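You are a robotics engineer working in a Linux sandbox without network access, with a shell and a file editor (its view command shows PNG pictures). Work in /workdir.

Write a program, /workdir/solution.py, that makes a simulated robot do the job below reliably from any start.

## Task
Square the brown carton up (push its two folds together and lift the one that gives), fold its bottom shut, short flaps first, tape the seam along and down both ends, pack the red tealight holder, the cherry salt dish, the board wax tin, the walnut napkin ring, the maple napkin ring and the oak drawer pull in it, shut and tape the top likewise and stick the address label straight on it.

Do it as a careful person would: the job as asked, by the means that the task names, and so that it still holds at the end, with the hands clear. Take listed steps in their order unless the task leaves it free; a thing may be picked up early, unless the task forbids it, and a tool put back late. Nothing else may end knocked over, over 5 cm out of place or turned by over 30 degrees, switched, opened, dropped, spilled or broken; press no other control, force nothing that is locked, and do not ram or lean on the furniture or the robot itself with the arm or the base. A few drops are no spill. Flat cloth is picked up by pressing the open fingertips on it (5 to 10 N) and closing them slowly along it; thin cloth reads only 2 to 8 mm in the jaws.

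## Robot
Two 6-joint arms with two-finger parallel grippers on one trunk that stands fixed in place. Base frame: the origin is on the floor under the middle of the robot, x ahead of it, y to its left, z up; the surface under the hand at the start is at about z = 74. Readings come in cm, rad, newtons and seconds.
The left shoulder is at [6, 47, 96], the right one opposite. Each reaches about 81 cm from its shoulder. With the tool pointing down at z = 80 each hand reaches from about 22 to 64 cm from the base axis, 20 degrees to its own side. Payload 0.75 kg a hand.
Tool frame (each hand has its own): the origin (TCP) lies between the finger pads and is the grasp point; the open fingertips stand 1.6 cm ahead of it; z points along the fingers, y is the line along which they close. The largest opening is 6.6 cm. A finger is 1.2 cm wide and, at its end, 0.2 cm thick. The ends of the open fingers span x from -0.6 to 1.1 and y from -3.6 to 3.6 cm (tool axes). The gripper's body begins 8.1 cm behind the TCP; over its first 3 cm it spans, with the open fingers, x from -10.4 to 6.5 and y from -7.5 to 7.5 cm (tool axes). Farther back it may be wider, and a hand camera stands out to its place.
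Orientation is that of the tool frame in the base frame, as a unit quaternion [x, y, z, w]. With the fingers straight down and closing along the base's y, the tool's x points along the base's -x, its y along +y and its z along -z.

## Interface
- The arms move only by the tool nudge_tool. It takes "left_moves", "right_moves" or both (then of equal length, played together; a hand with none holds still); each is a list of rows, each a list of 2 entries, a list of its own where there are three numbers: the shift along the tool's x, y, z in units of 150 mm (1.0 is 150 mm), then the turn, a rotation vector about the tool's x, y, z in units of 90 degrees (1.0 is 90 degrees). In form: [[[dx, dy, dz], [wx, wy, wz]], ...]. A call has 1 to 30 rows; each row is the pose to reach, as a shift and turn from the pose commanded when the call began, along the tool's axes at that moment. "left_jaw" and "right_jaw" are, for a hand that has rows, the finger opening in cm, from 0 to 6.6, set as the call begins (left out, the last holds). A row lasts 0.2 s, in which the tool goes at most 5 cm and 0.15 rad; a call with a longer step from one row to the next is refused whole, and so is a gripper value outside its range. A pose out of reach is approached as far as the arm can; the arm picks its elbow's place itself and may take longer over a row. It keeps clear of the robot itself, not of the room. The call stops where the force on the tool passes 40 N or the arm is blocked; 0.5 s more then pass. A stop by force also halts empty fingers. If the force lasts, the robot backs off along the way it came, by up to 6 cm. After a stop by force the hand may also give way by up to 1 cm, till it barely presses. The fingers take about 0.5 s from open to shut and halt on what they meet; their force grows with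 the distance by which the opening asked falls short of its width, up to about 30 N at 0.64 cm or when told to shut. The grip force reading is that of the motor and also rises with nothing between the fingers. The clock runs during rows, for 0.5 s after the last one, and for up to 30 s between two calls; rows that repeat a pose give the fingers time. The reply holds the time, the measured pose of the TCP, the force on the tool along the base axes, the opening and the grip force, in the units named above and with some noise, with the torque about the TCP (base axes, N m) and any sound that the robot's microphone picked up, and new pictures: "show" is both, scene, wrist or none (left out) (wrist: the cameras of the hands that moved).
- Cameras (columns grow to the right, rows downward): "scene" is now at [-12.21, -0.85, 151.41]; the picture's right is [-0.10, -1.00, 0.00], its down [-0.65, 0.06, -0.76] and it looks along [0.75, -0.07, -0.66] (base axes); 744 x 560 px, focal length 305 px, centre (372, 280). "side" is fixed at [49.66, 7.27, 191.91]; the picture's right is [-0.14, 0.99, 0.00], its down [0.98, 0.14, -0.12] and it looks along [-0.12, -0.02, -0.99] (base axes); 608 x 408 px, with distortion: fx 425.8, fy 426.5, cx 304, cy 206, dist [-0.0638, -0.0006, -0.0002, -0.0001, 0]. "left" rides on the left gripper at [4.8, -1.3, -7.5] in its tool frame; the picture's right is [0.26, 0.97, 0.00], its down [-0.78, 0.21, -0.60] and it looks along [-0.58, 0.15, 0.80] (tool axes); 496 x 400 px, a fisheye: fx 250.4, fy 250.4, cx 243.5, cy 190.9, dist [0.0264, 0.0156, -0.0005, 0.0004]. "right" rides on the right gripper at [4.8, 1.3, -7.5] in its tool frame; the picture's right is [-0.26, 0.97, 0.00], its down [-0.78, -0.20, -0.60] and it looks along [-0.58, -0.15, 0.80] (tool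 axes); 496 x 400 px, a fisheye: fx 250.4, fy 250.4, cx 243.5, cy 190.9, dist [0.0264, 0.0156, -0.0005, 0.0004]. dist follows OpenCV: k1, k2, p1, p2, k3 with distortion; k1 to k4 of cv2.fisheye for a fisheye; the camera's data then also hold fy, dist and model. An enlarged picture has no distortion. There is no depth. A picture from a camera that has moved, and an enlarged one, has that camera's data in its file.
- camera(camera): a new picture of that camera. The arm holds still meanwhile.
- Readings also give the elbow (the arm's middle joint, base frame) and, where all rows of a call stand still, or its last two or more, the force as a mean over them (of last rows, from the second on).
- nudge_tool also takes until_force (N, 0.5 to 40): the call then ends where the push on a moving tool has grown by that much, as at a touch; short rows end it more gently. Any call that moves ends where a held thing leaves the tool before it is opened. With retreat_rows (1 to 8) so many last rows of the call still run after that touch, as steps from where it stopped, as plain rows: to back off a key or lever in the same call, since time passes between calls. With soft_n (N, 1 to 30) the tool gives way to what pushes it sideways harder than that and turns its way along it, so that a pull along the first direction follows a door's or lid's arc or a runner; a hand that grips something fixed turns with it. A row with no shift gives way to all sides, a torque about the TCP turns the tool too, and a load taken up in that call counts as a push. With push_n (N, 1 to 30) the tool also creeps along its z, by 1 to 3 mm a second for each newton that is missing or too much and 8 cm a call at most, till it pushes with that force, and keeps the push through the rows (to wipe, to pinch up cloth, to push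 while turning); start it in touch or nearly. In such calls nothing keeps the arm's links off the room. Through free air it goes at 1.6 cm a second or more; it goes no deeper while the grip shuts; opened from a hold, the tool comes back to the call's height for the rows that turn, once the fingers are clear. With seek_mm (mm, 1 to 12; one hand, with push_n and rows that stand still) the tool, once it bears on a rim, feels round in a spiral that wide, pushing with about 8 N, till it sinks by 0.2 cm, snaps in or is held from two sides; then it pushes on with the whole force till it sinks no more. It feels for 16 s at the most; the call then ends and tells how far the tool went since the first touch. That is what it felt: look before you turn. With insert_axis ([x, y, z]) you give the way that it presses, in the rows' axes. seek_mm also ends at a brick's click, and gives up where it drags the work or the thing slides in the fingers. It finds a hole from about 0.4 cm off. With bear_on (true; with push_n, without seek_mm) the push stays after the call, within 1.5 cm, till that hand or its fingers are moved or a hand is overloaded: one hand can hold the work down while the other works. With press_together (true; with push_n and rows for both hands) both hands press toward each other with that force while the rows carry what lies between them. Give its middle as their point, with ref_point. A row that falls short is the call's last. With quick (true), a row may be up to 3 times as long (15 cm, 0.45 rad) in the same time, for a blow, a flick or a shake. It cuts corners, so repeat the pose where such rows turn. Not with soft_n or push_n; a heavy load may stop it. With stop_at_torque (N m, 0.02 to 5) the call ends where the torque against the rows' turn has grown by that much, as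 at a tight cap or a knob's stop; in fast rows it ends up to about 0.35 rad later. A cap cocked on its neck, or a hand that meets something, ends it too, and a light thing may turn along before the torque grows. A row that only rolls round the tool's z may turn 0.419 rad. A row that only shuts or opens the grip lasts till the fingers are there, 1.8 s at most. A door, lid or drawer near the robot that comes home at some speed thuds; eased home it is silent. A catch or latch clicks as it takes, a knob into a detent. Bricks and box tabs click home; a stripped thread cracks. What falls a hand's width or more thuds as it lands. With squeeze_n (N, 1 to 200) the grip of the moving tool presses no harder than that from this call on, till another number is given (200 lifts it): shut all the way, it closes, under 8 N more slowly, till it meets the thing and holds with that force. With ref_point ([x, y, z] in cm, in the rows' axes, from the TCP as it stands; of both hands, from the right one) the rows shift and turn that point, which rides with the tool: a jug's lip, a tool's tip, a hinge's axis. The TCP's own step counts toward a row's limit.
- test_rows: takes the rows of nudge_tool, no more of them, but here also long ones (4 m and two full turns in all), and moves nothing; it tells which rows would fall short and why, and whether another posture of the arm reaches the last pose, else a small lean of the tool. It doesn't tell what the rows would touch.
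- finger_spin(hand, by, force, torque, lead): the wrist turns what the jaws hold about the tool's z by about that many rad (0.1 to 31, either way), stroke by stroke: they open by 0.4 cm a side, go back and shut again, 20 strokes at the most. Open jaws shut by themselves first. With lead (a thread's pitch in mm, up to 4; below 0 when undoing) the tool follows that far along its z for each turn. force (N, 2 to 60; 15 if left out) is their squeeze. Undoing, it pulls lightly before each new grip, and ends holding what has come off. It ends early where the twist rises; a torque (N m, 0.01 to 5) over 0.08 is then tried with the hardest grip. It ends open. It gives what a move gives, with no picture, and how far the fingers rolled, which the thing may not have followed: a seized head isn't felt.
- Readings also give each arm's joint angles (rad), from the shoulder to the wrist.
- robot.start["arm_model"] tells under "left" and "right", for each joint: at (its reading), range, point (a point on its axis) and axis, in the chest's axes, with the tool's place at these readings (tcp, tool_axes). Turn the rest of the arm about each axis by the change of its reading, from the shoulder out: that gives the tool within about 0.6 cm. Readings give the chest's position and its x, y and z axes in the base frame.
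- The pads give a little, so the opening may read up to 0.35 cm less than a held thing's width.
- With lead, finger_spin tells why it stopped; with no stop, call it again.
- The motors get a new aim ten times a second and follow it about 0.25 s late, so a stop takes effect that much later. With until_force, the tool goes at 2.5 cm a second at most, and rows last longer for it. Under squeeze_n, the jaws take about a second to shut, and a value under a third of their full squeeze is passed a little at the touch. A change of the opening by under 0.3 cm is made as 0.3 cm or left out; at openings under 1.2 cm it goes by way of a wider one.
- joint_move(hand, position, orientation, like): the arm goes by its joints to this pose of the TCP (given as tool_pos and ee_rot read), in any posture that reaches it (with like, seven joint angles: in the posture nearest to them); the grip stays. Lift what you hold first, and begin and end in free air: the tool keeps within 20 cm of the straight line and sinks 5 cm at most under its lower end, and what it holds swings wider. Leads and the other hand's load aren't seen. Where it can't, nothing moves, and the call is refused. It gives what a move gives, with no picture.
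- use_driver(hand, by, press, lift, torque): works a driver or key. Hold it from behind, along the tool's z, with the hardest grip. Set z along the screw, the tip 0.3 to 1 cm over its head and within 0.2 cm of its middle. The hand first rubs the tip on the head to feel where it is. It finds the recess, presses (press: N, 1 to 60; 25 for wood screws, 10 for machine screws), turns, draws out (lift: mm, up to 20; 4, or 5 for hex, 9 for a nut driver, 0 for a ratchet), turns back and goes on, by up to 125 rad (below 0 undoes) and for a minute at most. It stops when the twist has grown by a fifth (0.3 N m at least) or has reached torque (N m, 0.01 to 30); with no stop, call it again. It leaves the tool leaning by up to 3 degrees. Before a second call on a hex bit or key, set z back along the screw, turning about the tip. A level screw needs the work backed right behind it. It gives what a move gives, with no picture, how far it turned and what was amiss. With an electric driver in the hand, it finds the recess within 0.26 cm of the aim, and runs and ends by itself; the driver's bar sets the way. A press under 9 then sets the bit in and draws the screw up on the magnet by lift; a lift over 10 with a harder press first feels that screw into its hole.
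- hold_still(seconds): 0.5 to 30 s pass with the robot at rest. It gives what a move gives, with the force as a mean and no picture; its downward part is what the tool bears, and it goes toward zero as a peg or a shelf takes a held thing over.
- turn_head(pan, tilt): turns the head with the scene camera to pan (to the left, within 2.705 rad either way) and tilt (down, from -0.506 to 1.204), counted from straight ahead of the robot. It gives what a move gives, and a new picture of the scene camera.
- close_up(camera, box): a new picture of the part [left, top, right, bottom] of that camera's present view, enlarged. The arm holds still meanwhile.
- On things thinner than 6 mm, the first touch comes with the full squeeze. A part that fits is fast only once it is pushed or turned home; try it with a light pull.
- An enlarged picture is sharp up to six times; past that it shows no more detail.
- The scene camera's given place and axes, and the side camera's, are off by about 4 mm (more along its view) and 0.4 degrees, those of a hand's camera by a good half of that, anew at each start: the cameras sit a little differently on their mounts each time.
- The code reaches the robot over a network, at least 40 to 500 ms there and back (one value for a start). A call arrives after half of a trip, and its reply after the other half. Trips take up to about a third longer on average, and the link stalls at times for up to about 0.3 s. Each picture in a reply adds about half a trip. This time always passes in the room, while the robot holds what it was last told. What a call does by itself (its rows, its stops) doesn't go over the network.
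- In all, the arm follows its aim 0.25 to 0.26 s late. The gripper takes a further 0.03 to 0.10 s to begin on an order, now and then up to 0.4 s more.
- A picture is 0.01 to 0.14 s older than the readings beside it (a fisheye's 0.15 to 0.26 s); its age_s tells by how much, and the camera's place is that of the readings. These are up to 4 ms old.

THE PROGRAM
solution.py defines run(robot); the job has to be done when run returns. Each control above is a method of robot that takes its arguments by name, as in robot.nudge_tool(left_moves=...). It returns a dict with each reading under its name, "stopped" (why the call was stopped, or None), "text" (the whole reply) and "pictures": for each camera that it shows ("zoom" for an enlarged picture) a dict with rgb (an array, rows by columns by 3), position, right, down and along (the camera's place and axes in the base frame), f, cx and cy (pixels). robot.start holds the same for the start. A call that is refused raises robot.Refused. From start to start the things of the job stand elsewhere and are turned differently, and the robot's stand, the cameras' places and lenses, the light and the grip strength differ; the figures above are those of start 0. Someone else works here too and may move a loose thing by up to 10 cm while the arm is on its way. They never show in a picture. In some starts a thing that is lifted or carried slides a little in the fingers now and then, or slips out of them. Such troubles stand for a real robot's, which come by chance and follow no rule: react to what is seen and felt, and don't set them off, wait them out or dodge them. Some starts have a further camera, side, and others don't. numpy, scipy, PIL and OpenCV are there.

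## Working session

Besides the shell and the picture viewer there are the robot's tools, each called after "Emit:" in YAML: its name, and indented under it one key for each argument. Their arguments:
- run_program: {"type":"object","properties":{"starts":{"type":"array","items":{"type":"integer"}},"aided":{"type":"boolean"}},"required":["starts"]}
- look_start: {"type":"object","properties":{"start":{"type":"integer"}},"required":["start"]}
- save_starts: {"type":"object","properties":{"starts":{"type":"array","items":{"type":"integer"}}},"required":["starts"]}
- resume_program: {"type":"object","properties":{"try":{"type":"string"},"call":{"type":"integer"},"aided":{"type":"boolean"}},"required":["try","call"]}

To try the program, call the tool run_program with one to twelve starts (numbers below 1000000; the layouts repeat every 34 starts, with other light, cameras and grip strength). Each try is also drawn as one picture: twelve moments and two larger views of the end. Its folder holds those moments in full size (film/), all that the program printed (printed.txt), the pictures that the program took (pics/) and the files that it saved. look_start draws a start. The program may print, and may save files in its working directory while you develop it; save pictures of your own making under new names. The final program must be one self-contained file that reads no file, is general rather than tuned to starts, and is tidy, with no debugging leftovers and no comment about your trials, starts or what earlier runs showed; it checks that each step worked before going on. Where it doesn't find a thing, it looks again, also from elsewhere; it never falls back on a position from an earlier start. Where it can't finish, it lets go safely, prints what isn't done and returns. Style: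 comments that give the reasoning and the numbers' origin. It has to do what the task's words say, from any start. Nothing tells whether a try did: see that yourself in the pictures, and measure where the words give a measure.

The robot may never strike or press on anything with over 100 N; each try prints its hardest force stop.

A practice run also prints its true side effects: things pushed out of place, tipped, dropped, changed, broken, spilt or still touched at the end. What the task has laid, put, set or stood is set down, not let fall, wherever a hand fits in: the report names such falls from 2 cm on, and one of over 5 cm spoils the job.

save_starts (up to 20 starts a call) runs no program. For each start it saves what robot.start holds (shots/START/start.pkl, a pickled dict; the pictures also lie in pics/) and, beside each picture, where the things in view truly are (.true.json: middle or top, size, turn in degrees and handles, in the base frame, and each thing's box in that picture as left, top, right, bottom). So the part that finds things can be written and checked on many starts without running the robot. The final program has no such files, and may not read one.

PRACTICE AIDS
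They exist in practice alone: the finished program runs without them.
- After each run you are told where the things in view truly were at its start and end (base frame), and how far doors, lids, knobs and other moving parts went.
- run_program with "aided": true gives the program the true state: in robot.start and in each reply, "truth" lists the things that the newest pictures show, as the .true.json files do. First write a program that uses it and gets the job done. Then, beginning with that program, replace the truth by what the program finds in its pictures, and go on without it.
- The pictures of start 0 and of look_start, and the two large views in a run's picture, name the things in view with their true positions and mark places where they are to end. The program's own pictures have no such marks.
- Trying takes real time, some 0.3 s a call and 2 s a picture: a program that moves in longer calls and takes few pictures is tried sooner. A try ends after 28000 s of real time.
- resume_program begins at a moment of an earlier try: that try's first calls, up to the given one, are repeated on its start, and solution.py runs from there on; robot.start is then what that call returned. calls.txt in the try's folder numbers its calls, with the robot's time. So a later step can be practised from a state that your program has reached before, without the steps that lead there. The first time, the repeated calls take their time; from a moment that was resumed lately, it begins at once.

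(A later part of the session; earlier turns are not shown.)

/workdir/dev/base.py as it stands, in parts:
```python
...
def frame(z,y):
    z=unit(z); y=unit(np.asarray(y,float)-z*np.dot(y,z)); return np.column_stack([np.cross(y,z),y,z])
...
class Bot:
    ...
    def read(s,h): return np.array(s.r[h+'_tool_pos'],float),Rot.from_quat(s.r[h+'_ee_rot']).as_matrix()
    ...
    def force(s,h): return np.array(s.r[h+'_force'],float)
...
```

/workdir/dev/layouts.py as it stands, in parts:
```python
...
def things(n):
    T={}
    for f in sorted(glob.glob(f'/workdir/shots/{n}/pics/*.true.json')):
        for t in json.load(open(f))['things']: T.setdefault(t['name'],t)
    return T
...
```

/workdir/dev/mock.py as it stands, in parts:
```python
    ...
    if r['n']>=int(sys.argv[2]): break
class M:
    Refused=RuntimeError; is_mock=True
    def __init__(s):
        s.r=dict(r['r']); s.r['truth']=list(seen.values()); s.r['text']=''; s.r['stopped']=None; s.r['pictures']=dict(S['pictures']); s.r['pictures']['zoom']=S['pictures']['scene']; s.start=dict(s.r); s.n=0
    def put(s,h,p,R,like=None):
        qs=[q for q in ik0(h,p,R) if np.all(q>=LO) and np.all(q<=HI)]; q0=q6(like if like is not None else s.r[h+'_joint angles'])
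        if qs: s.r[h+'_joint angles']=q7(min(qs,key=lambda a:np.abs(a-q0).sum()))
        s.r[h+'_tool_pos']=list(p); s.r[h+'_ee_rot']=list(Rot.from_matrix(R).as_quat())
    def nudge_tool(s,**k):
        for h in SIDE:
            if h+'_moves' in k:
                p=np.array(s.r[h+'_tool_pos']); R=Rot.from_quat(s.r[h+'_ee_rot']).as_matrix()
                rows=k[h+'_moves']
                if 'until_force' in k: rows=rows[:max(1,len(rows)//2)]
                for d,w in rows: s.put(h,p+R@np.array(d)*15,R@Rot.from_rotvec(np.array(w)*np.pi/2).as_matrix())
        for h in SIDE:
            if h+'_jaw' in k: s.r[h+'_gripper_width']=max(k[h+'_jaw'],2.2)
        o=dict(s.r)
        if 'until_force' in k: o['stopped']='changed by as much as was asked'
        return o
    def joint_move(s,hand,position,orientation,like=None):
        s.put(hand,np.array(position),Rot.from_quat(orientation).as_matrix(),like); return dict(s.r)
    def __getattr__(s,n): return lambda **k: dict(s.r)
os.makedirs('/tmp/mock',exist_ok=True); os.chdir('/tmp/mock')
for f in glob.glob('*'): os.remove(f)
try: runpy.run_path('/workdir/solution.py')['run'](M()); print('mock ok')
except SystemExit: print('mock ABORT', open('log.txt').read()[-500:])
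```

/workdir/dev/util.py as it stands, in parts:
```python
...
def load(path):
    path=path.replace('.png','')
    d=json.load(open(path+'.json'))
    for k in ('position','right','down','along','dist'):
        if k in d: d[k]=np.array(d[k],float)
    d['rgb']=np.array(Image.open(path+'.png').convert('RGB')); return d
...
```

View /tmp/m.png

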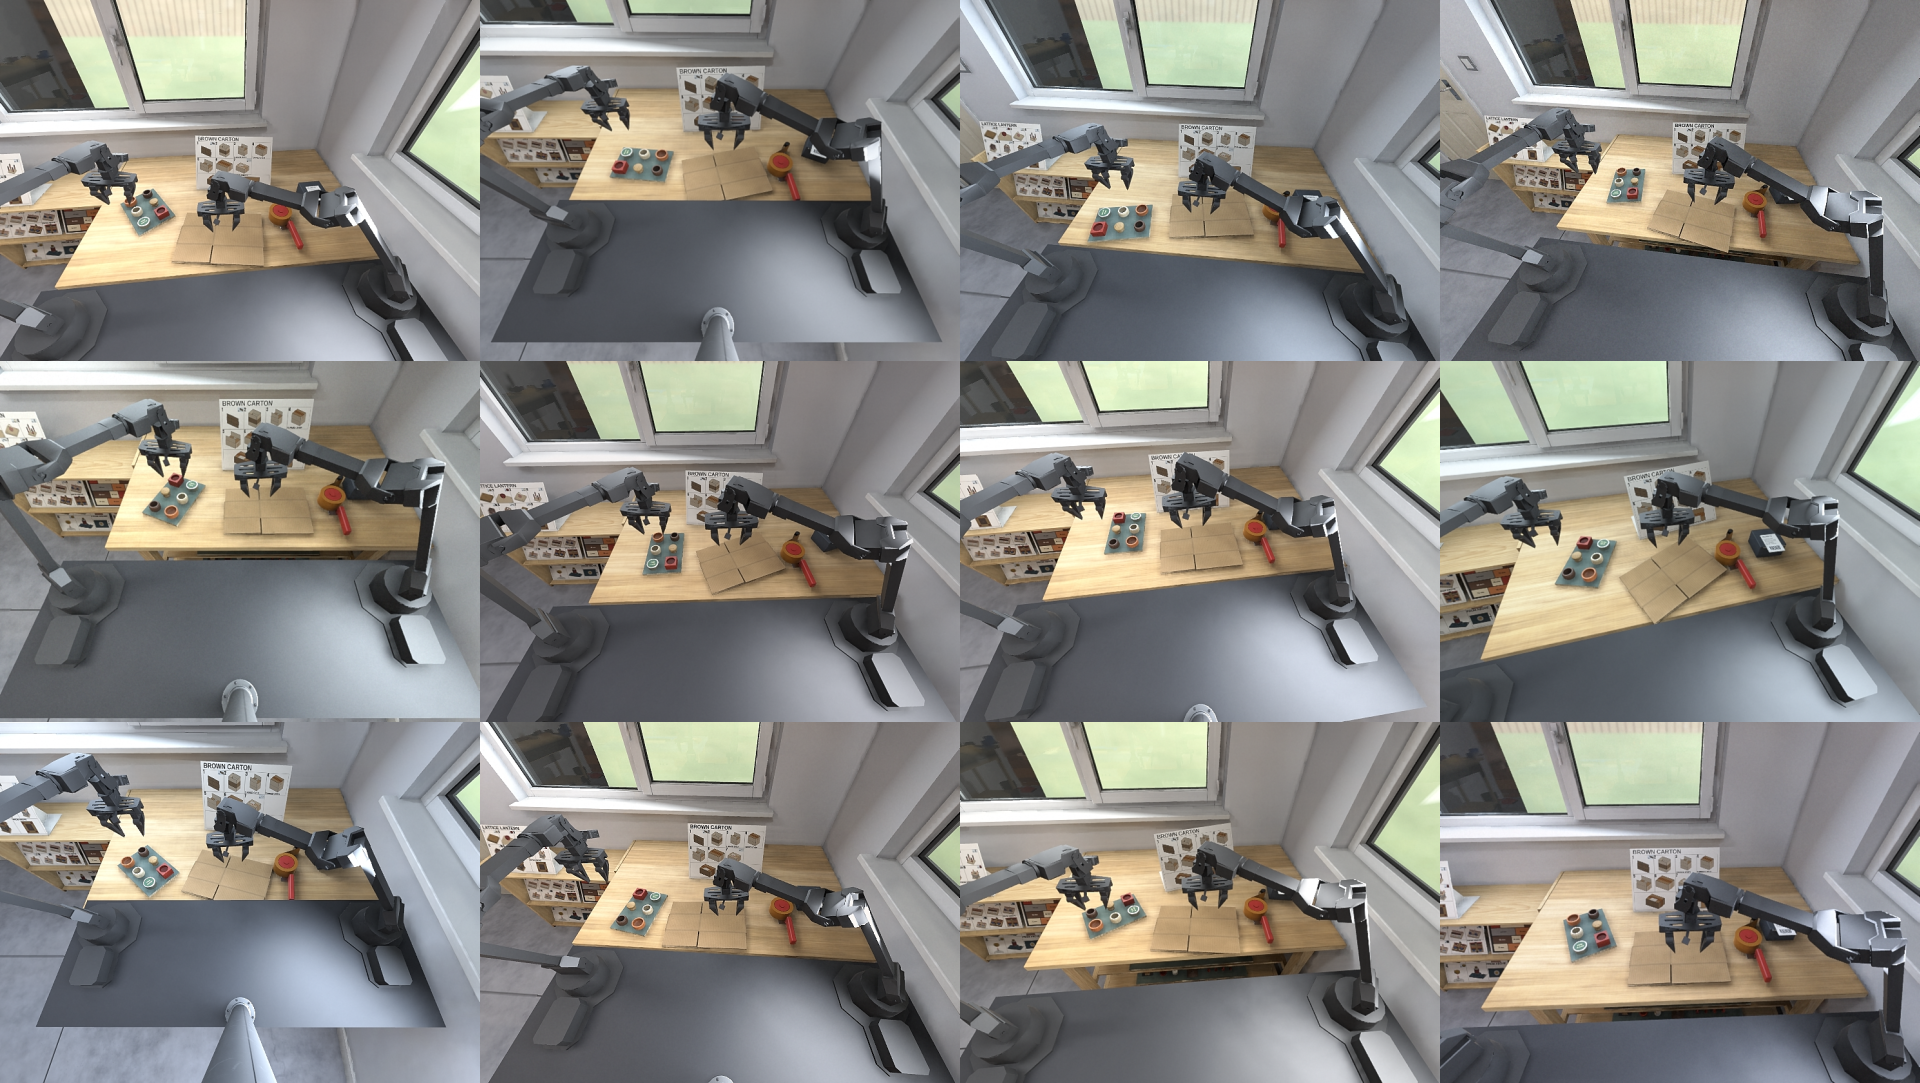

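```bash
mkdir -p /workdir/dev/p; cd /workdir/dev/p; cat > a_core.py <<'E'
"""Makes up a folding carton with two arms: square, shut, tape, pack, shut, tape, label.

Lengths are in cm, forces in N, and angles in degrees unless a name says otherwise. A pose is
(position, rotation matrix) of a TCP in the base frame. A third entry, where there is one, is the
force that the work is expected to put on the tool there.
"""
import itertools

import cv2
import numpy as np
from scipy import ndimage
from scipy.optimize import least_squares
from scipy.spatial.transform import Rotation

X, Y, Z = np.eye(3)
NONE = np.zeros(3)
rad, deg = np.radians, np.degrees
TABLE = 74.0  # height of the work top, from the task's words; the fingertips check it by touch


class Trouble(Exception):
    """A step did not come out as it should."""


class Halted(Trouble):
    """The robot cut a move short, or would have had to."""


# ---------------------------------------------------------------------------------------------
# Geometry
# ---------------------------------------------------------------------------------------------

def vec(*values):
    return np.array(values, float)


def unit(v):
    return np.asarray(v, float) / np.linalg.norm(v)


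def spin(rotation_vector):
    return Rotation.from_rotvec(rotation_vector).as_matrix()


def spin_of(R):
    return Rotation.from_matrix(R).as_rotvec()


def turn(axis, angle):
    return spin(unit(axis) * rad(angle))


def heading(angle):
    """The level unit vector at this angle from the base's x."""
    return vec(np.cos(rad(angle)), np.sin(rad(angle)), 0)


def azimuth(v):
    return float(deg(np.arctan2(v[1], v[0])))


def left_of(v):
    return vec(-v[1], v[0], 0)


def wrap(angle, period=360):
    return (angle + period / 2) % period - period / 2


def frame_zx(z, x):
    """Tool axes with the fingers along z and the tool's x as near to x as may be."""
    z = unit(z)
    x = unit(x - z * (x @ z))
    return np.column_stack([x, np.cross(z, x), z])


def frame_zy(z, y):
    return frame_zx(z, np.cross(y, z))


def leaning(*leans):
    """Direction of fingers that point down while the wrist leans by (way, angle) pairs."""
    return -unit(Z + sum(np.tan(rad(angle)) * way for way, angle in leans))


DOWN = frame_zy(-Z, Y)
TIP = vec(0, 0, 1.6)  # the fingertips in the tool frame


def tip_at(point, R, force=NONE):
    """The pose that puts the fingertips at a point."""
    return point - R @ TIP, R, force


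# ---------------------------------------------------------------------------------------------
# The arms
# ---------------------------------------------------------------------------------------------

def about_y(a):
    return np.array([[np.cos(a), 0, np.sin(a)], [0, 1, 0], [-np.sin(a), 0, np.cos(a)]])


def about_z(a):
    return np.array([[np.cos(a), -np.sin(a), 0], [np.sin(a), np.cos(a), 0], [0, 0, 1]])


class Arm:
    """Kinematics of one arm, how it gives under load, and what it was last told.

    Joint angles are in rad, without the third entry of the readings, which never moves. "Read"
    poses are those of the robot's interface, "true" ones have the calibration applied.
    """

    # Links and joint ranges as in robot.start["arm_model"]; the upper arm is cranked by BEND.
    UPPER, FORE, HAND, BEND = 30.59, 30.0, 20.0, 0.1974
    LOW = vec(-3.054, -1.815, 0.035, -3.054, -1.8326, -3.054)
    HIGH = vec(3.054, 1.2217, 3.107, 3.054, 2.199, 3.054)
    # The servos of this arm type: give per N m, dead band of their friction and standing bias.
    # Friction grows by 0.55 of the give that the weight causes. The last joint's give includes
    # that of the fingers.
    GIVE = rad([0.5, 0.14, 0.14, 1.0, 0.4, 4.0])
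    DEAD = rad([0.1, 0.23, 0.2, 0.18, 0.22, 0.17])
    BIAS = rad([0, 0.2, -0.14, 0, 0, -0.1])
    NATURAL = vec(0.8, 0.5, 1.0, 0, 1.5, 0)  # elbow up, wrist not flipped

    def __init__(self, name, side):
        self.name, self.side = name, side
        self.shoulder = vec(6, 47 * side, 96)
        self.calibrate(np.zeros(11))
        self.load = []        # (force, point in the tool frame) of what the hand carries
        self.push_at = TIP    # where the expected force of a pose acts
        self.aim = None       # true pose aimed at, with its expected force
        self.sent = None      # read pose last commanded: the rows of the next call start from it
        self.q = None         # joint angles of the aim
        self.slack = np.zeros(6)  # -1..1: on which side of its dead band each joint stands

    def calibrate(self, errors):
        """Takes six joint zero errors, the base's shift and the base's tilt about x and y."""
        self.errors = errors
        self.zero, self.shift = errors[:6], errors[6:9]
        self.tilt = spin(vec(errors[9], errors[10], 0))

    def chain(self, q):
        """Read TCP, tool axes, elbow, wrist and the joints' axes at these angles."""
        waist = about_z(-self.side * q[0])
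        elbow = self.shoulder + waist @ about_y(q[1] + self.BEND)[:, 2] * self.UPPER
        fore = waist @ about_y(q[1] + q[2])
        wrist = elbow + fore[:, 2] * self.FORE
        rolled = fore @ about_z(-self.side * q[3])
        R = rolled @ about_y(q[4]) @ about_z(-self.side * q[5])
        axes = [-self.side * Z, waist[:, 1], waist[:, 1], -self.side * fore[:, 2], rolled[:, 1],
                -self.side * R[:, 2]]
        return wrist + R[:, 2] * self.HAND, R, elbow, wrist, axes

    def true_pose(self, q):
        p, R = self.chain(q + self.zero)[:2]
        return self.shoulder + self.shift + self.tilt @ (p - self.shoulder), self.tilt @ R

    def postures(self, p, R):
        """The joint angles within range that give a true pose: the wrist flipped or not."""
        R = self.tilt.T @ R
        w = self.tilt.T @ (p - self.shift - self.shoulder) - R[:, 2] * self.HAND
        cosine = (w @ w - self.UPPER ** 2 - self.FORE ** 2) / (2 * self.UPPER * self.FORE)
        if abs(cosine) > 1:
            return []
        bend = np.arccos(cosine)
        lean = np.arctan2(np.hypot(w[0], w[1]), w[2]) - np.arctan2(
            self.FORE * np.sin(bend), self.UPPER + self.FORE * cosine)
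        waist = np.arctan2(w[1], w[0])
        M = (about_z(waist) @ about_y(lean + bend)).T @ R
        found = []
        for s in (1, -1):
            q = vec(-self.side * waist, lean - self.BEND, bend + self.BEND,
                    -self.side * np.arctan2(s * M[1, 2], s * M[0, 2]),
                    s * np.arccos(np.clip(M[2, 2], -1, 1)),
                    -self.side * np.arctan2(s * M[2, 1], -s * M[2, 0]))
            q = wrap(q - self.zero, 2 * np.pi)
            if np.all(q >= self.LOW) and np.all(q <= self.HIGH):
                found.append(q)
        return found

    def posture(self, p, R, like=None):
        like = self.q if like is None else like
        found = self.postures(p, R)
        if not found:
            raise Halted(f"the {self.name} hand can't reach {np.round(p)}")
        return min(found, key=lambda q: np.abs(q - like).sum())

    def torques(self, q, force=NONE):
        """Joint torques in N m: from the weights (link masses in kg), and from a force."""
        p, R, elbow, wrist, axes = self.chain(q)
        hubs = [self.shoulder, self.shoulder, elbow, wrist, wrist, wrist]
        links = [(0.8, 0.3 * self.shoulder + 0.7 * elbow, 1), (0.75, (elbow + wrist) / 2, 2),
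                 (0.12, wrist + 3 * R[:, 2], 4), (0.75, wrist + R @ vec(-1, 0, 10), 5)]
        weights = [(-9.81 * mass * Z, at, last) for mass, at, last in links]
        weights += [(weight, p + R @ at, 5) for weight, at in self.load]

        def total(forces):
            F, at, last = (np.array(column) for column in zip(*forces))
            moments = np.cross(at[None] - np.array(hubs)[:, None], F[None])
            borne = last[None] >= np.arange(6)[:, None]
            return np.einsum('jki,ji,jk->j', moments, np.array(axes), borne) / 100

        return total(weights), total([(force, p + R @ self.push_at, 5)])

    def command_for(self, q, force=NONE):
        """The angles to ask for, so that the soft joints come to rest at q."""
        weight, push = self.torques(q, force)
        friction = self.DEAD + 0.55 * np.abs(weight) * self.GIVE
        return q - (weight + push) * self.GIVE - self.BIAS + self.slack * friction


class Body:
    """The robot, moved in true coordinates and with the give of its joints allowed for."""

    ROW_SHIFT, ROW_TURN, ROWS = 4.9, 0.148, 30  # just inside the limits of nudge_tool

    def __init__(self, robot):
        self.robot = robot
        self.reading = robot.start
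        self.left, self.right = Arm('left', 1), Arm('right', -1)
        self.arms = (self.left, self.right)
        self.heard = []
        for arm in self.arms:
            arm.q = self.angles(arm)
            arm.aim = self.pose(arm) + (NONE,)
            arm.sent = arm.chain(arm.q)[:2]

    def call(self, control, **arguments):
        try:
            reply = getattr(self.robot, control)(**arguments)
        except self.robot.Refused as refusal:
            raise Halted(f'{control} was refused: {refusal}') from refusal
        if 'left_tool_pos' in reply:
            self.reading = reply
        for line in reply['text'].splitlines():
            if line.startswith('heard'):
                self.heard += [word.strip() for word in line[6:].split(',')]
        return reply

    def angles(self, arm):
        return np.delete(np.array(self.reading[arm.name + '_joint angles'], float), 2)

    def pose(self, arm):
        """True pose now. The position's reading is finer than that of the angles."""
        q = self.angles(arm)
        p, R = arm.true_pose(q)
        return p + np.array(self.reading[arm.name + '_tool_pos']) - arm.chain(q)[0], R

    def tip(self, arm):
        p, R = self.pose(arm)
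        return p + R @ TIP

    def lag(self, arm):
        """How far the hand stands from its aim: what it touches shows in this."""
        return self.pose(arm)[0] - arm.aim[0]

    def opening(self, arm):
        return self.reading[arm.name + '_gripper_width']

    def wait(self, seconds):
        self.call('hold_still', seconds=seconds)

    def swing(self, arm, pose, like=None):
        """A move by the joints. Its goal is absolute, so it also resets the bookkeeping."""
        now = self.angles(arm)
        q = arm.posture(*pose[:2], like=now if like is None else like)
        arm.slack = 0.7 * np.clip((q - now) / rad(2), -1, 1)
        asked = arm.command_for(q)
        p, R = arm.chain(asked)[:2]
        reply = self.call('joint_move', hand=arm.name, position=p.tolist(),
                          orientation=Rotation.from_matrix(R).as_quat().tolist(),
                          like=np.insert(asked, 2, 0).tolist())
        arm.q, arm.aim, arm.sent = q, (pose[0], pose[1], NONE), (p, R)
        if reply['stopped']:
            self.halt(reply['stopped'])

    def arc(self, arm, pose, start=None):
        """Poses on the way to one, evenly spaced in the joints: no wrist flip can lie between."""
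        start = arm.q if start is None else start
        found = arm.postures(*pose[:2])
        if not found:
            raise Halted(f"the {arm.name} hand can't reach {np.round(pose[0])}")
        q = min(found, key=lambda a: np.abs(a - start).sum() + 9 * (a[4] * start[4] < 0))
        count = int(np.abs(q - start).max() / 0.11) + 1
        return [arm.true_pose(start + (q - start) * i / count) for i in range(1, count + 1)]

    def move(self, left=None, right=None, step=4.0, twist=0.12, hold=0, **options):
        """Takes one hand or both through poses, at most step cm and twist rad to a row."""
        ways = {arm: [way] if isinstance(way, tuple) else list(way)
                for arm, way in zip(self.arms, (left, right)) if way is not None}
        rows = self.plan(ways, step, twist)
        rows += rows[-1:] * hold
        for first in range(0, len(rows), self.ROWS):
            batch = rows[first:first + self.ROWS]
            for arm in ways:
                p0, R0 = arm.sent
                options[arm.name + '_moves'] = [
                    [(R0.T @ (p - p0) / 15).tolist(), (spin_of(R0.T @ R) / (np.pi / 2)).tolist()]
                    for p, R in (row[arm][0] for row in batch)]
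            reply = self.call('nudge_tool', **options)
            for arm in ways:
                arm.sent, arm.aim, arm.q, arm.slack = batch[-1][arm]
            if reply['stopped']:
                self.halt(reply['stopped'])
            if 'out of reach' in reply['text']:
                self.halt('a hand fell short of its way')

    def plan(self, ways, step, twist):
        """Rows as {arm: (read pose to ask for, aim, its angles, slack)}."""
        def between(a, b, share):
            pose = (a[0] + (b[0] - a[0]) * share, a[1] @ spin(spin_of(a[1].T @ b[1]) * share))
            return pose + tuple(f + (g - f) * share for f, g in zip(a[2:], b[2:]))

        def parts(pairs, shift, angle):
            need = [1e-6]
            for a, b in pairs:
                need += [np.linalg.norm(b[0] - a[0]) / shift,
                         np.linalg.norm(spin_of(a[1].T @ b[1])) / angle]
                # The softest way to push gives 1 cm for about 4 N.
                need += [np.linalg.norm(g - f) / 4 / shift for f, g in zip(a[2:], b[2:])]
            return int(np.ceil(max(need) - 1e-7))

        last = {arm: (arm.sent, arm.aim, arm.q, arm.slack) for arm in ways}
        before = {arm: arm.slack for arm in ways}
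        rows = []
        try:
            for index in range(max(map(len, ways.values()))):
                legs = {}
                for arm, way in ways.items():
                    goal = way[min(index, len(way) - 1)]
                    legs[arm] = (last[arm][1], (tuple(goal) + (NONE,))[:3])
                count = parts(legs.values(), step, twist)
                for i in range(1, count + 1):
                    new = {}
                    for arm, (a, b) in legs.items():
                        aim, was = between(a, b, i / count), last[arm][2]
                        q = arm.posture(*aim[:2], like=was)
                        if np.abs(q - was).max() > 0.9:
                            raise Halted(f'the {arm.name} wrist would flip near {np.round(aim[0])}')
                        # A joint crosses its dead band once it has turned back by about 0.1 deg.
                        arm.slack = np.clip(arm.slack + (q - was) / rad(0.08), -1, 1)
                        new[arm] = (arm.chain(arm.command_for(q, aim[2]))[:2], aim, q, arm.slack)
                    fine = parts([(last[arm][0], new[arm][0]) for arm in ways],
                                 self.ROW_SHIFT, self.ROW_TURN)
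                    rows += [{arm: (between(last[arm][0], new[arm][0], j / fine),) + new[arm][1:]
                              for arm in ways} for j in range(1, fine + 1)]
                    last = new
        finally:
            for arm in ways:
                arm.slack = before[arm]
        return rows

    def shift(self, arm, by, **options):
        self.move(**{arm.name: (arm.aim[0] + by, arm.aim[1])}, **options)

    def go(self, arm, way, **options):
        self.move(**{arm.name: way}, **options)

    def jaws(self, arm, width, rows=4, **options):
        self.move(**{arm.name: arm.aim, arm.name + '_jaw': width}, hold=rows - 1, **options)

    def halt(self, reason):
        """After a stop the robot's aims are no longer ours: start afresh from where it stands."""
        for arm in self.arms:
            arm.q = self.angles(arm)
            arm.aim = self.pose(arm) + (NONE,)
            arm.sent = arm.chain(arm.q)[:2]
        raise Halted(reason)
E
cat > dev.py <<'E'


# ================================ development only ================================
import pickle, glob, time, os
from PIL import Image
np.set_printoptions(precision=2, suppress=True, linewidth=200)
def log(*a):
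    with open('log.txt', 'a') as f: print(*a, file=f)
class Dev:
    n = 0; seen = {}; truth = {}; body = None
_call = Body.call
def call(self, control, **k):
    Dev.body = self
    r = _call(self, control, **k); Dev.n += 1
    if r.get('truth'): Dev.truth = {t['name']: t for t in r['truth']}; Dev.seen.update(Dev.truth)
    if r.get('stopped'): log(f'  [{Dev.n}] stopped:', r['stopped'][:160])
    for l in r['text'].splitlines():
        if 'out of reach' in l: log(f'  [{Dev.n}]', l[:200])
    if r.get('pictures'):
        with open('pics.pkl', 'ab') as f:
            pickle.dump(dict(n=Dev.n, reading={k: v for k, v in self.reading.items() if k not in ('pictures', 'text', 'truth', 'arm_model')}, truth=dict(Dev.seen), now=list(Dev.truth)), f)
    return r
Body.call = call
def st(tag='', hands='lr', tr=None):
    b = Dev.body; f = lambda v: ','.join(f'{x:.1f}' for x in v); o = f'[{Dev.n}] {tag}'
    for arm in b.arms:
        if arm.name[0] in hands: o += f' | {arm.name[0]} tip={f(b.tip(arm))} e={f(b.lag(arm))} F={",".join("%.0f" % x for x in b.reading[arm.name + "_force"])} w={b.opening(arm)}'
    log(o + (' | ' + trs(tr) if tr else ''))
def trs(keys='all'):
    o = []
    for n, t in Dev.truth.items():
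        if n == 'brown carton': o.insert(0, f'C {t["centre"]} yaw {t["yaw"]:.0f} tilt {t["tilt"]}')
        elif 'now' in t: o.append(''.join(w[0] for w in n[13:].replace(" flap", "").replace("bottom", "B").replace("top", "T").split()) + f'={t["now"]:.0f}')
    return ' '.join(sorted(x for x in o if keys == 'all' or x[0] == 'C' or x[:2] in keys.split()))
E
cat > ../gen.py <<'E'
import sys; sys.path.insert(0,'/workdir/dev/p')
from a_core import *
CAM=vec(-13,0,150)
def hull(arm,q):
    p,R,el,wr,_=arm.chain(q)
    S=[(p+R@vec(x,y,-8.7),2.6) for x in (-1,1) for y in np.linspace(-6.5,6.5,6)]+[(p+R@vec(x,0,-10.5),2.8) for x in(-4,-7,-10)]+[(p+R@vec(5.3,0,-8.4),1.8)]
    S+=[(p+R@vec(0,0,z),4.2) for z in(-12,-15,-18,-20)]+[(el+(wr-el)*t,3.8) for t in np.linspace(0,1,9)]+[(arm.shoulder+(el-arm.shoulder)*t,4.5) for t in np.linspace(0,1,7)]
    return S
def clear(arm,q,P):
    d=unit(CAM-P); return min(np.linalg.norm((c-P)-d*max(0,(c-P)@d))-r for c,r in hull(arm,q))
def pose(arm,row):
    x,y,z,lx,ly,yaw=row; s=arm.side
    return tip_at(vec(x,s*y,z),frame_zy(leaning((X,lx),(s*Y,ly)),heading(90+s*yaw)))[:2]
def obs(arm,q,par):
    arm.calibrate(par[:11]); p,R=arm.true_pose(q); o=[]
    for s in(1,-1):
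        d=spin(par[11:14])@(p+R@vec(0,3.4*s,1.6)-CAM-par[14:17]); a=unit(vec(.7,0,-.72)); o+=[d@Y/(d@a)*80,d@np.cross(a,Y)/(d@a)*80]
    return np.array(o)
def jac(f,n=17):
    z=np.zeros(n); f0=f(z); return np.array([(f(z+1e-5*np.eye(n)[i])-f0)/1e-5 for i in range(n)]).T
if __name__=='__main__':
    rng=np.random.default_rng(0); arm=Arm('left',1); C=[]
    while len(C)<500:
        row=(rng.integers(24,46),rng.integers(-14,42),rng.choice([86,88,96,102]),rng.integers(-7,8)*5,rng.integers(-7,8)*5,rng.integers(-6,7)*10)
        if -13+(row[0]+13)*76/(150-row[2])>62 or row[1]*76/(150-row[2])>46: continue
        arm.calibrate(np.zeros(11)); p,R=pose(arm,row)
        if R[2,2]>-np.cos(rad(40)): continue
        qs=[q for q in arm.postures(p,R) if abs(q[3])<1.2 and q[4]>0.5 and abs(q[5])<2.4 and q[2]>0.7]
        if not qs: continue
        q=qs[0]; los=unit(p-CAM); wr=arm.chain(q)[3]
        if wr[0]<20 or abs(los@R[:,2])>0.8 or abs(los@R[:,1])>0.5: continue
        if min(clear(arm,q,p+R@vec(0,3.6*s,z)) for s in(1,-1) for z in(1.6,-1.4))<0.7: continue
        C.append((tuple(int(v) for v in row),q,jac(lambda par:obs(arm,q,par))))
    sig=np.r_[rad([1,.7,.7,3,3,3]),.8,.8,.4,rad([.3,.3]),rad([.4]*3),.4,.4,.4]
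    # prediction targets
    T=[]
    for row in [(35,10,76,0,30,0),(35,0,86,0,0,0),(45,45,77,0,0,0),(60,35,77,0,0,40),(35,8,82,0,80,0),(40,-3,95,-20,20,60),(45,50,82,-65,0,0)]:
        arm.calibrate(np.zeros(11)); q=arm.posture(*pose(arm,row),like=arm.NATURAL)
        def f(par):
            arm.calibrate(par[:11]); p,R=arm.true_pose(q); return spin(par[11:14])@(p+R@TIP-CAM-par[14:17])
        T.append(jac(f))
    T=np.vstack(T); H=np.diag(sig**-2.); ch=[]
    for k in range(14):
        best=min(range(len(C)),key=lambda i:1e9*(i in ch)+np.trace(T@np.linalg.inv(H+C[i][2].T@C[i][2]/0.07**2)@T.T))
        ch.append(best); H=H+C[best][2].T@C[best][2]/0.07**2
        print(C[best][0],np.round(C[best][1],1),np.sqrt(np.diag(T@np.linalg.inv(H)@T.T).reshape(-1,3).sum(1)).round(2))
E
cd ..; python3 gen.py
```

```text
(29, 9, 96, 25, 25, 20) [0.8 0.3 1.6 0.6 1.3 1. ] [0.83 0.91 0.99 1.03 1.44 1.04 1.53]
(25, 23, 102, 15, 5, 60) [ 0.7 -0.1  1.8  0.2  1.6  1.8] [0.46 0.48 0.74 0.73 0.68 0.51 1.02]
(33, 29, 86, 25, 25, 0) [0.3 0.3 2.  0.5 1.2 0.1] [0.32 0.37 0.41 0.46 0.4  0.39 0.53]
(45, 4, 88, -5, 0, 0) [ 0.9  0.9  0.7 -0.1  1.5  0.9] [0.26 0.18 0.34 0.29 0.28 0.18 0.34]
(24, 37, 88, 15, -20, 20) [ 0.6 -0.   2.3 -0.1  1.3  1. ] [0.21 0.16 0.19 0.21 0.24 0.17 0.22]
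(27, 1, 88, 15, 35, 10) [0.9 0.4 1.7 0.8 0.8 0.7] [0.13 0.13 0.17 0.17 0.17 0.15 0.21]
(45, 38, 86, -15, 15, 60) [0.1 0.1 2.1 0.4 0.6 0.9] [0.12 0.12 0.14 0.15 0.15 0.13 0.17]
(27, -10, 102, 15, 30, -10) [1.1 0.7 0.7 0.5 1.4 0.9] [0.11 0.11 0.13 0.13 0.14 0.11 0.14]
(24, 28, 102, -10, 20, 40) [ 0.7 -0.6  2.2  0.2  1.1  1.4] [0.1  0.09 0.12 0.12 0.13 0.09 0.14]
(42, 38, 86, 30, 25, 0) [0.  0.5 1.6 0.4 1.5 0. ] [0.1  0.09 0.11 0.11 0.12 0.09 0.13]
(30, 23, 86, -5, 35, 20) [ 0.5 -0.   2.4  1.   0.6  0. ] [0.09 0.09 0.11 0.1  0.1  0.09 0.12]
(29, -14, 88, 15, 30, 10) [1.1 0.9 0.7 0.5 1.2 1.2] [0.08 0.07 0.1  0.1  0.1  0.07 0.12]
(38, 26, 86, 5, -35, -10) [ 0.8  0.6  1.5 -0.4  1.6  0.6] [0.08 0.07 0.1  0.1  0.1  0.07 0.11]
(27, 26, 102, 35, 0, 50) [0.6 0.1 1.6 0.3 1.9 1.4] [0.07 0.07 0.1  0.09 0.09 0.07 0.11]
```

```bash
cd /workdir/dev/p; cat > mk <<'E'
#!/bin/bash
cd /workdir/dev/p; cat "$@" > /workdir/solution.py; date
E
chmod +x mk; cat > x1.py <<'E'
POSES=[(24,37,88,15,-20,20),(33,29,87,25,25,0),(42,38,87,30,25,0),(45,38,87,-15,15,60),(30,23,87,-5,35,20),(24,28,102,-10,20,40),(25,23,102,15,5,60),(29,9,96,25,25,20),(45,4,88,-5,0,0),(27,1,88,15,35,10),(29,-14,88,15,30,10),(27,-10,102,15,30,-10)]
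def run(robot):
    b=Body(robot); Dev.body=b
    park=lambda arm:(vec(25,44*arm.side,104),DOWN)
    for arm in b.arms:
        b.go(arm,b.arc(arm,park(arm)),step=4.8,twist=0.14)
    b.call('turn_head',pan=0,tilt=0.8); sc=b.call('camera',camera='scene')['pictures']['scene']
    def zoom(P,k):
        d=np.array(P)-sc['position']; u=sc['cx']+sc['f']*(d@sc['right'])/(d@sc['along']); v=sc['cy']+sc['f']*(d@sc['down'])/(d@sc['along'])
        w,h=744/k,560/k; l=int(np.clip(u-w/2,0,744-w-1)); t=int(np.clip(v-h/2,0,560-h-1))
        b.call('close_up',camera='scene',box=[l,t,l+int(w),t+int(h)])
    zoom(vec(42,0,74),3)
    S=Dev.seen
    for k,z in (('order board',5),('red tape gun',6),('address label',6)):
        if k in S: zoom(S[k]['centre'],z)
        else: log('missing',k); zoom(vec(45,0,74),6)
    for arm in b.arms:
        s=arm.side
        for i,(x,y,z,lx,ly,yaw) in enumerate(POSES):
            P=tip_at(vec(x,s*y,z),frame_zy(leaning((X,lx),(s*Y,ly)),heading(90+s*yaw)))
            if i==0: b.go(arm,b.arc(arm,P),step=4.8,twist=0.14,hold=1)
            else: b.go(arm,b.arc(arm,P),step=4.8,twist=0.14,hold=1)
            zoom(P[0],6)
        b.go(arm,b.arc(arm,park(arm)),step=4.8,twist=0.14)
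    st('end')
E
./mk a_core.py dev.py x1.py; cat > ../mock2.py <<'E'
"""dry run of the new-style solution.py from a start"""
import sys,os,glob,pickle,runpy,time
sys.path.insert(0,'/workdir/dev')
from base import *; from layouts import things
st=int(sys.argv[1]); S=pickle.load(open(f'/workdir/shots/{st%34}/start.pkl','rb'))
src=open('/workdir/dev/mock.py').read(); src=src[src.index('class M:'):src.index("os.makedirs")]
r={'r':{k:v for k,v in S.items()}}; seen=things(st%34); exec(src)
os.makedirs('/tmp/mock',exist_ok=True); os.chdir('/tmp/mock')
for f in glob.glob('*'): os.remove(f)
t=time.time(); runpy.run_path('/workdir/solution.py')['run'](M()); print('mock ok',round(time.time()-t,1))
E
for s in 0 33; do python3 ../mock2.py $s; done
```

```text
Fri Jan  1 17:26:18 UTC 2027
mock ok 0.3
mock ok 0.2
```

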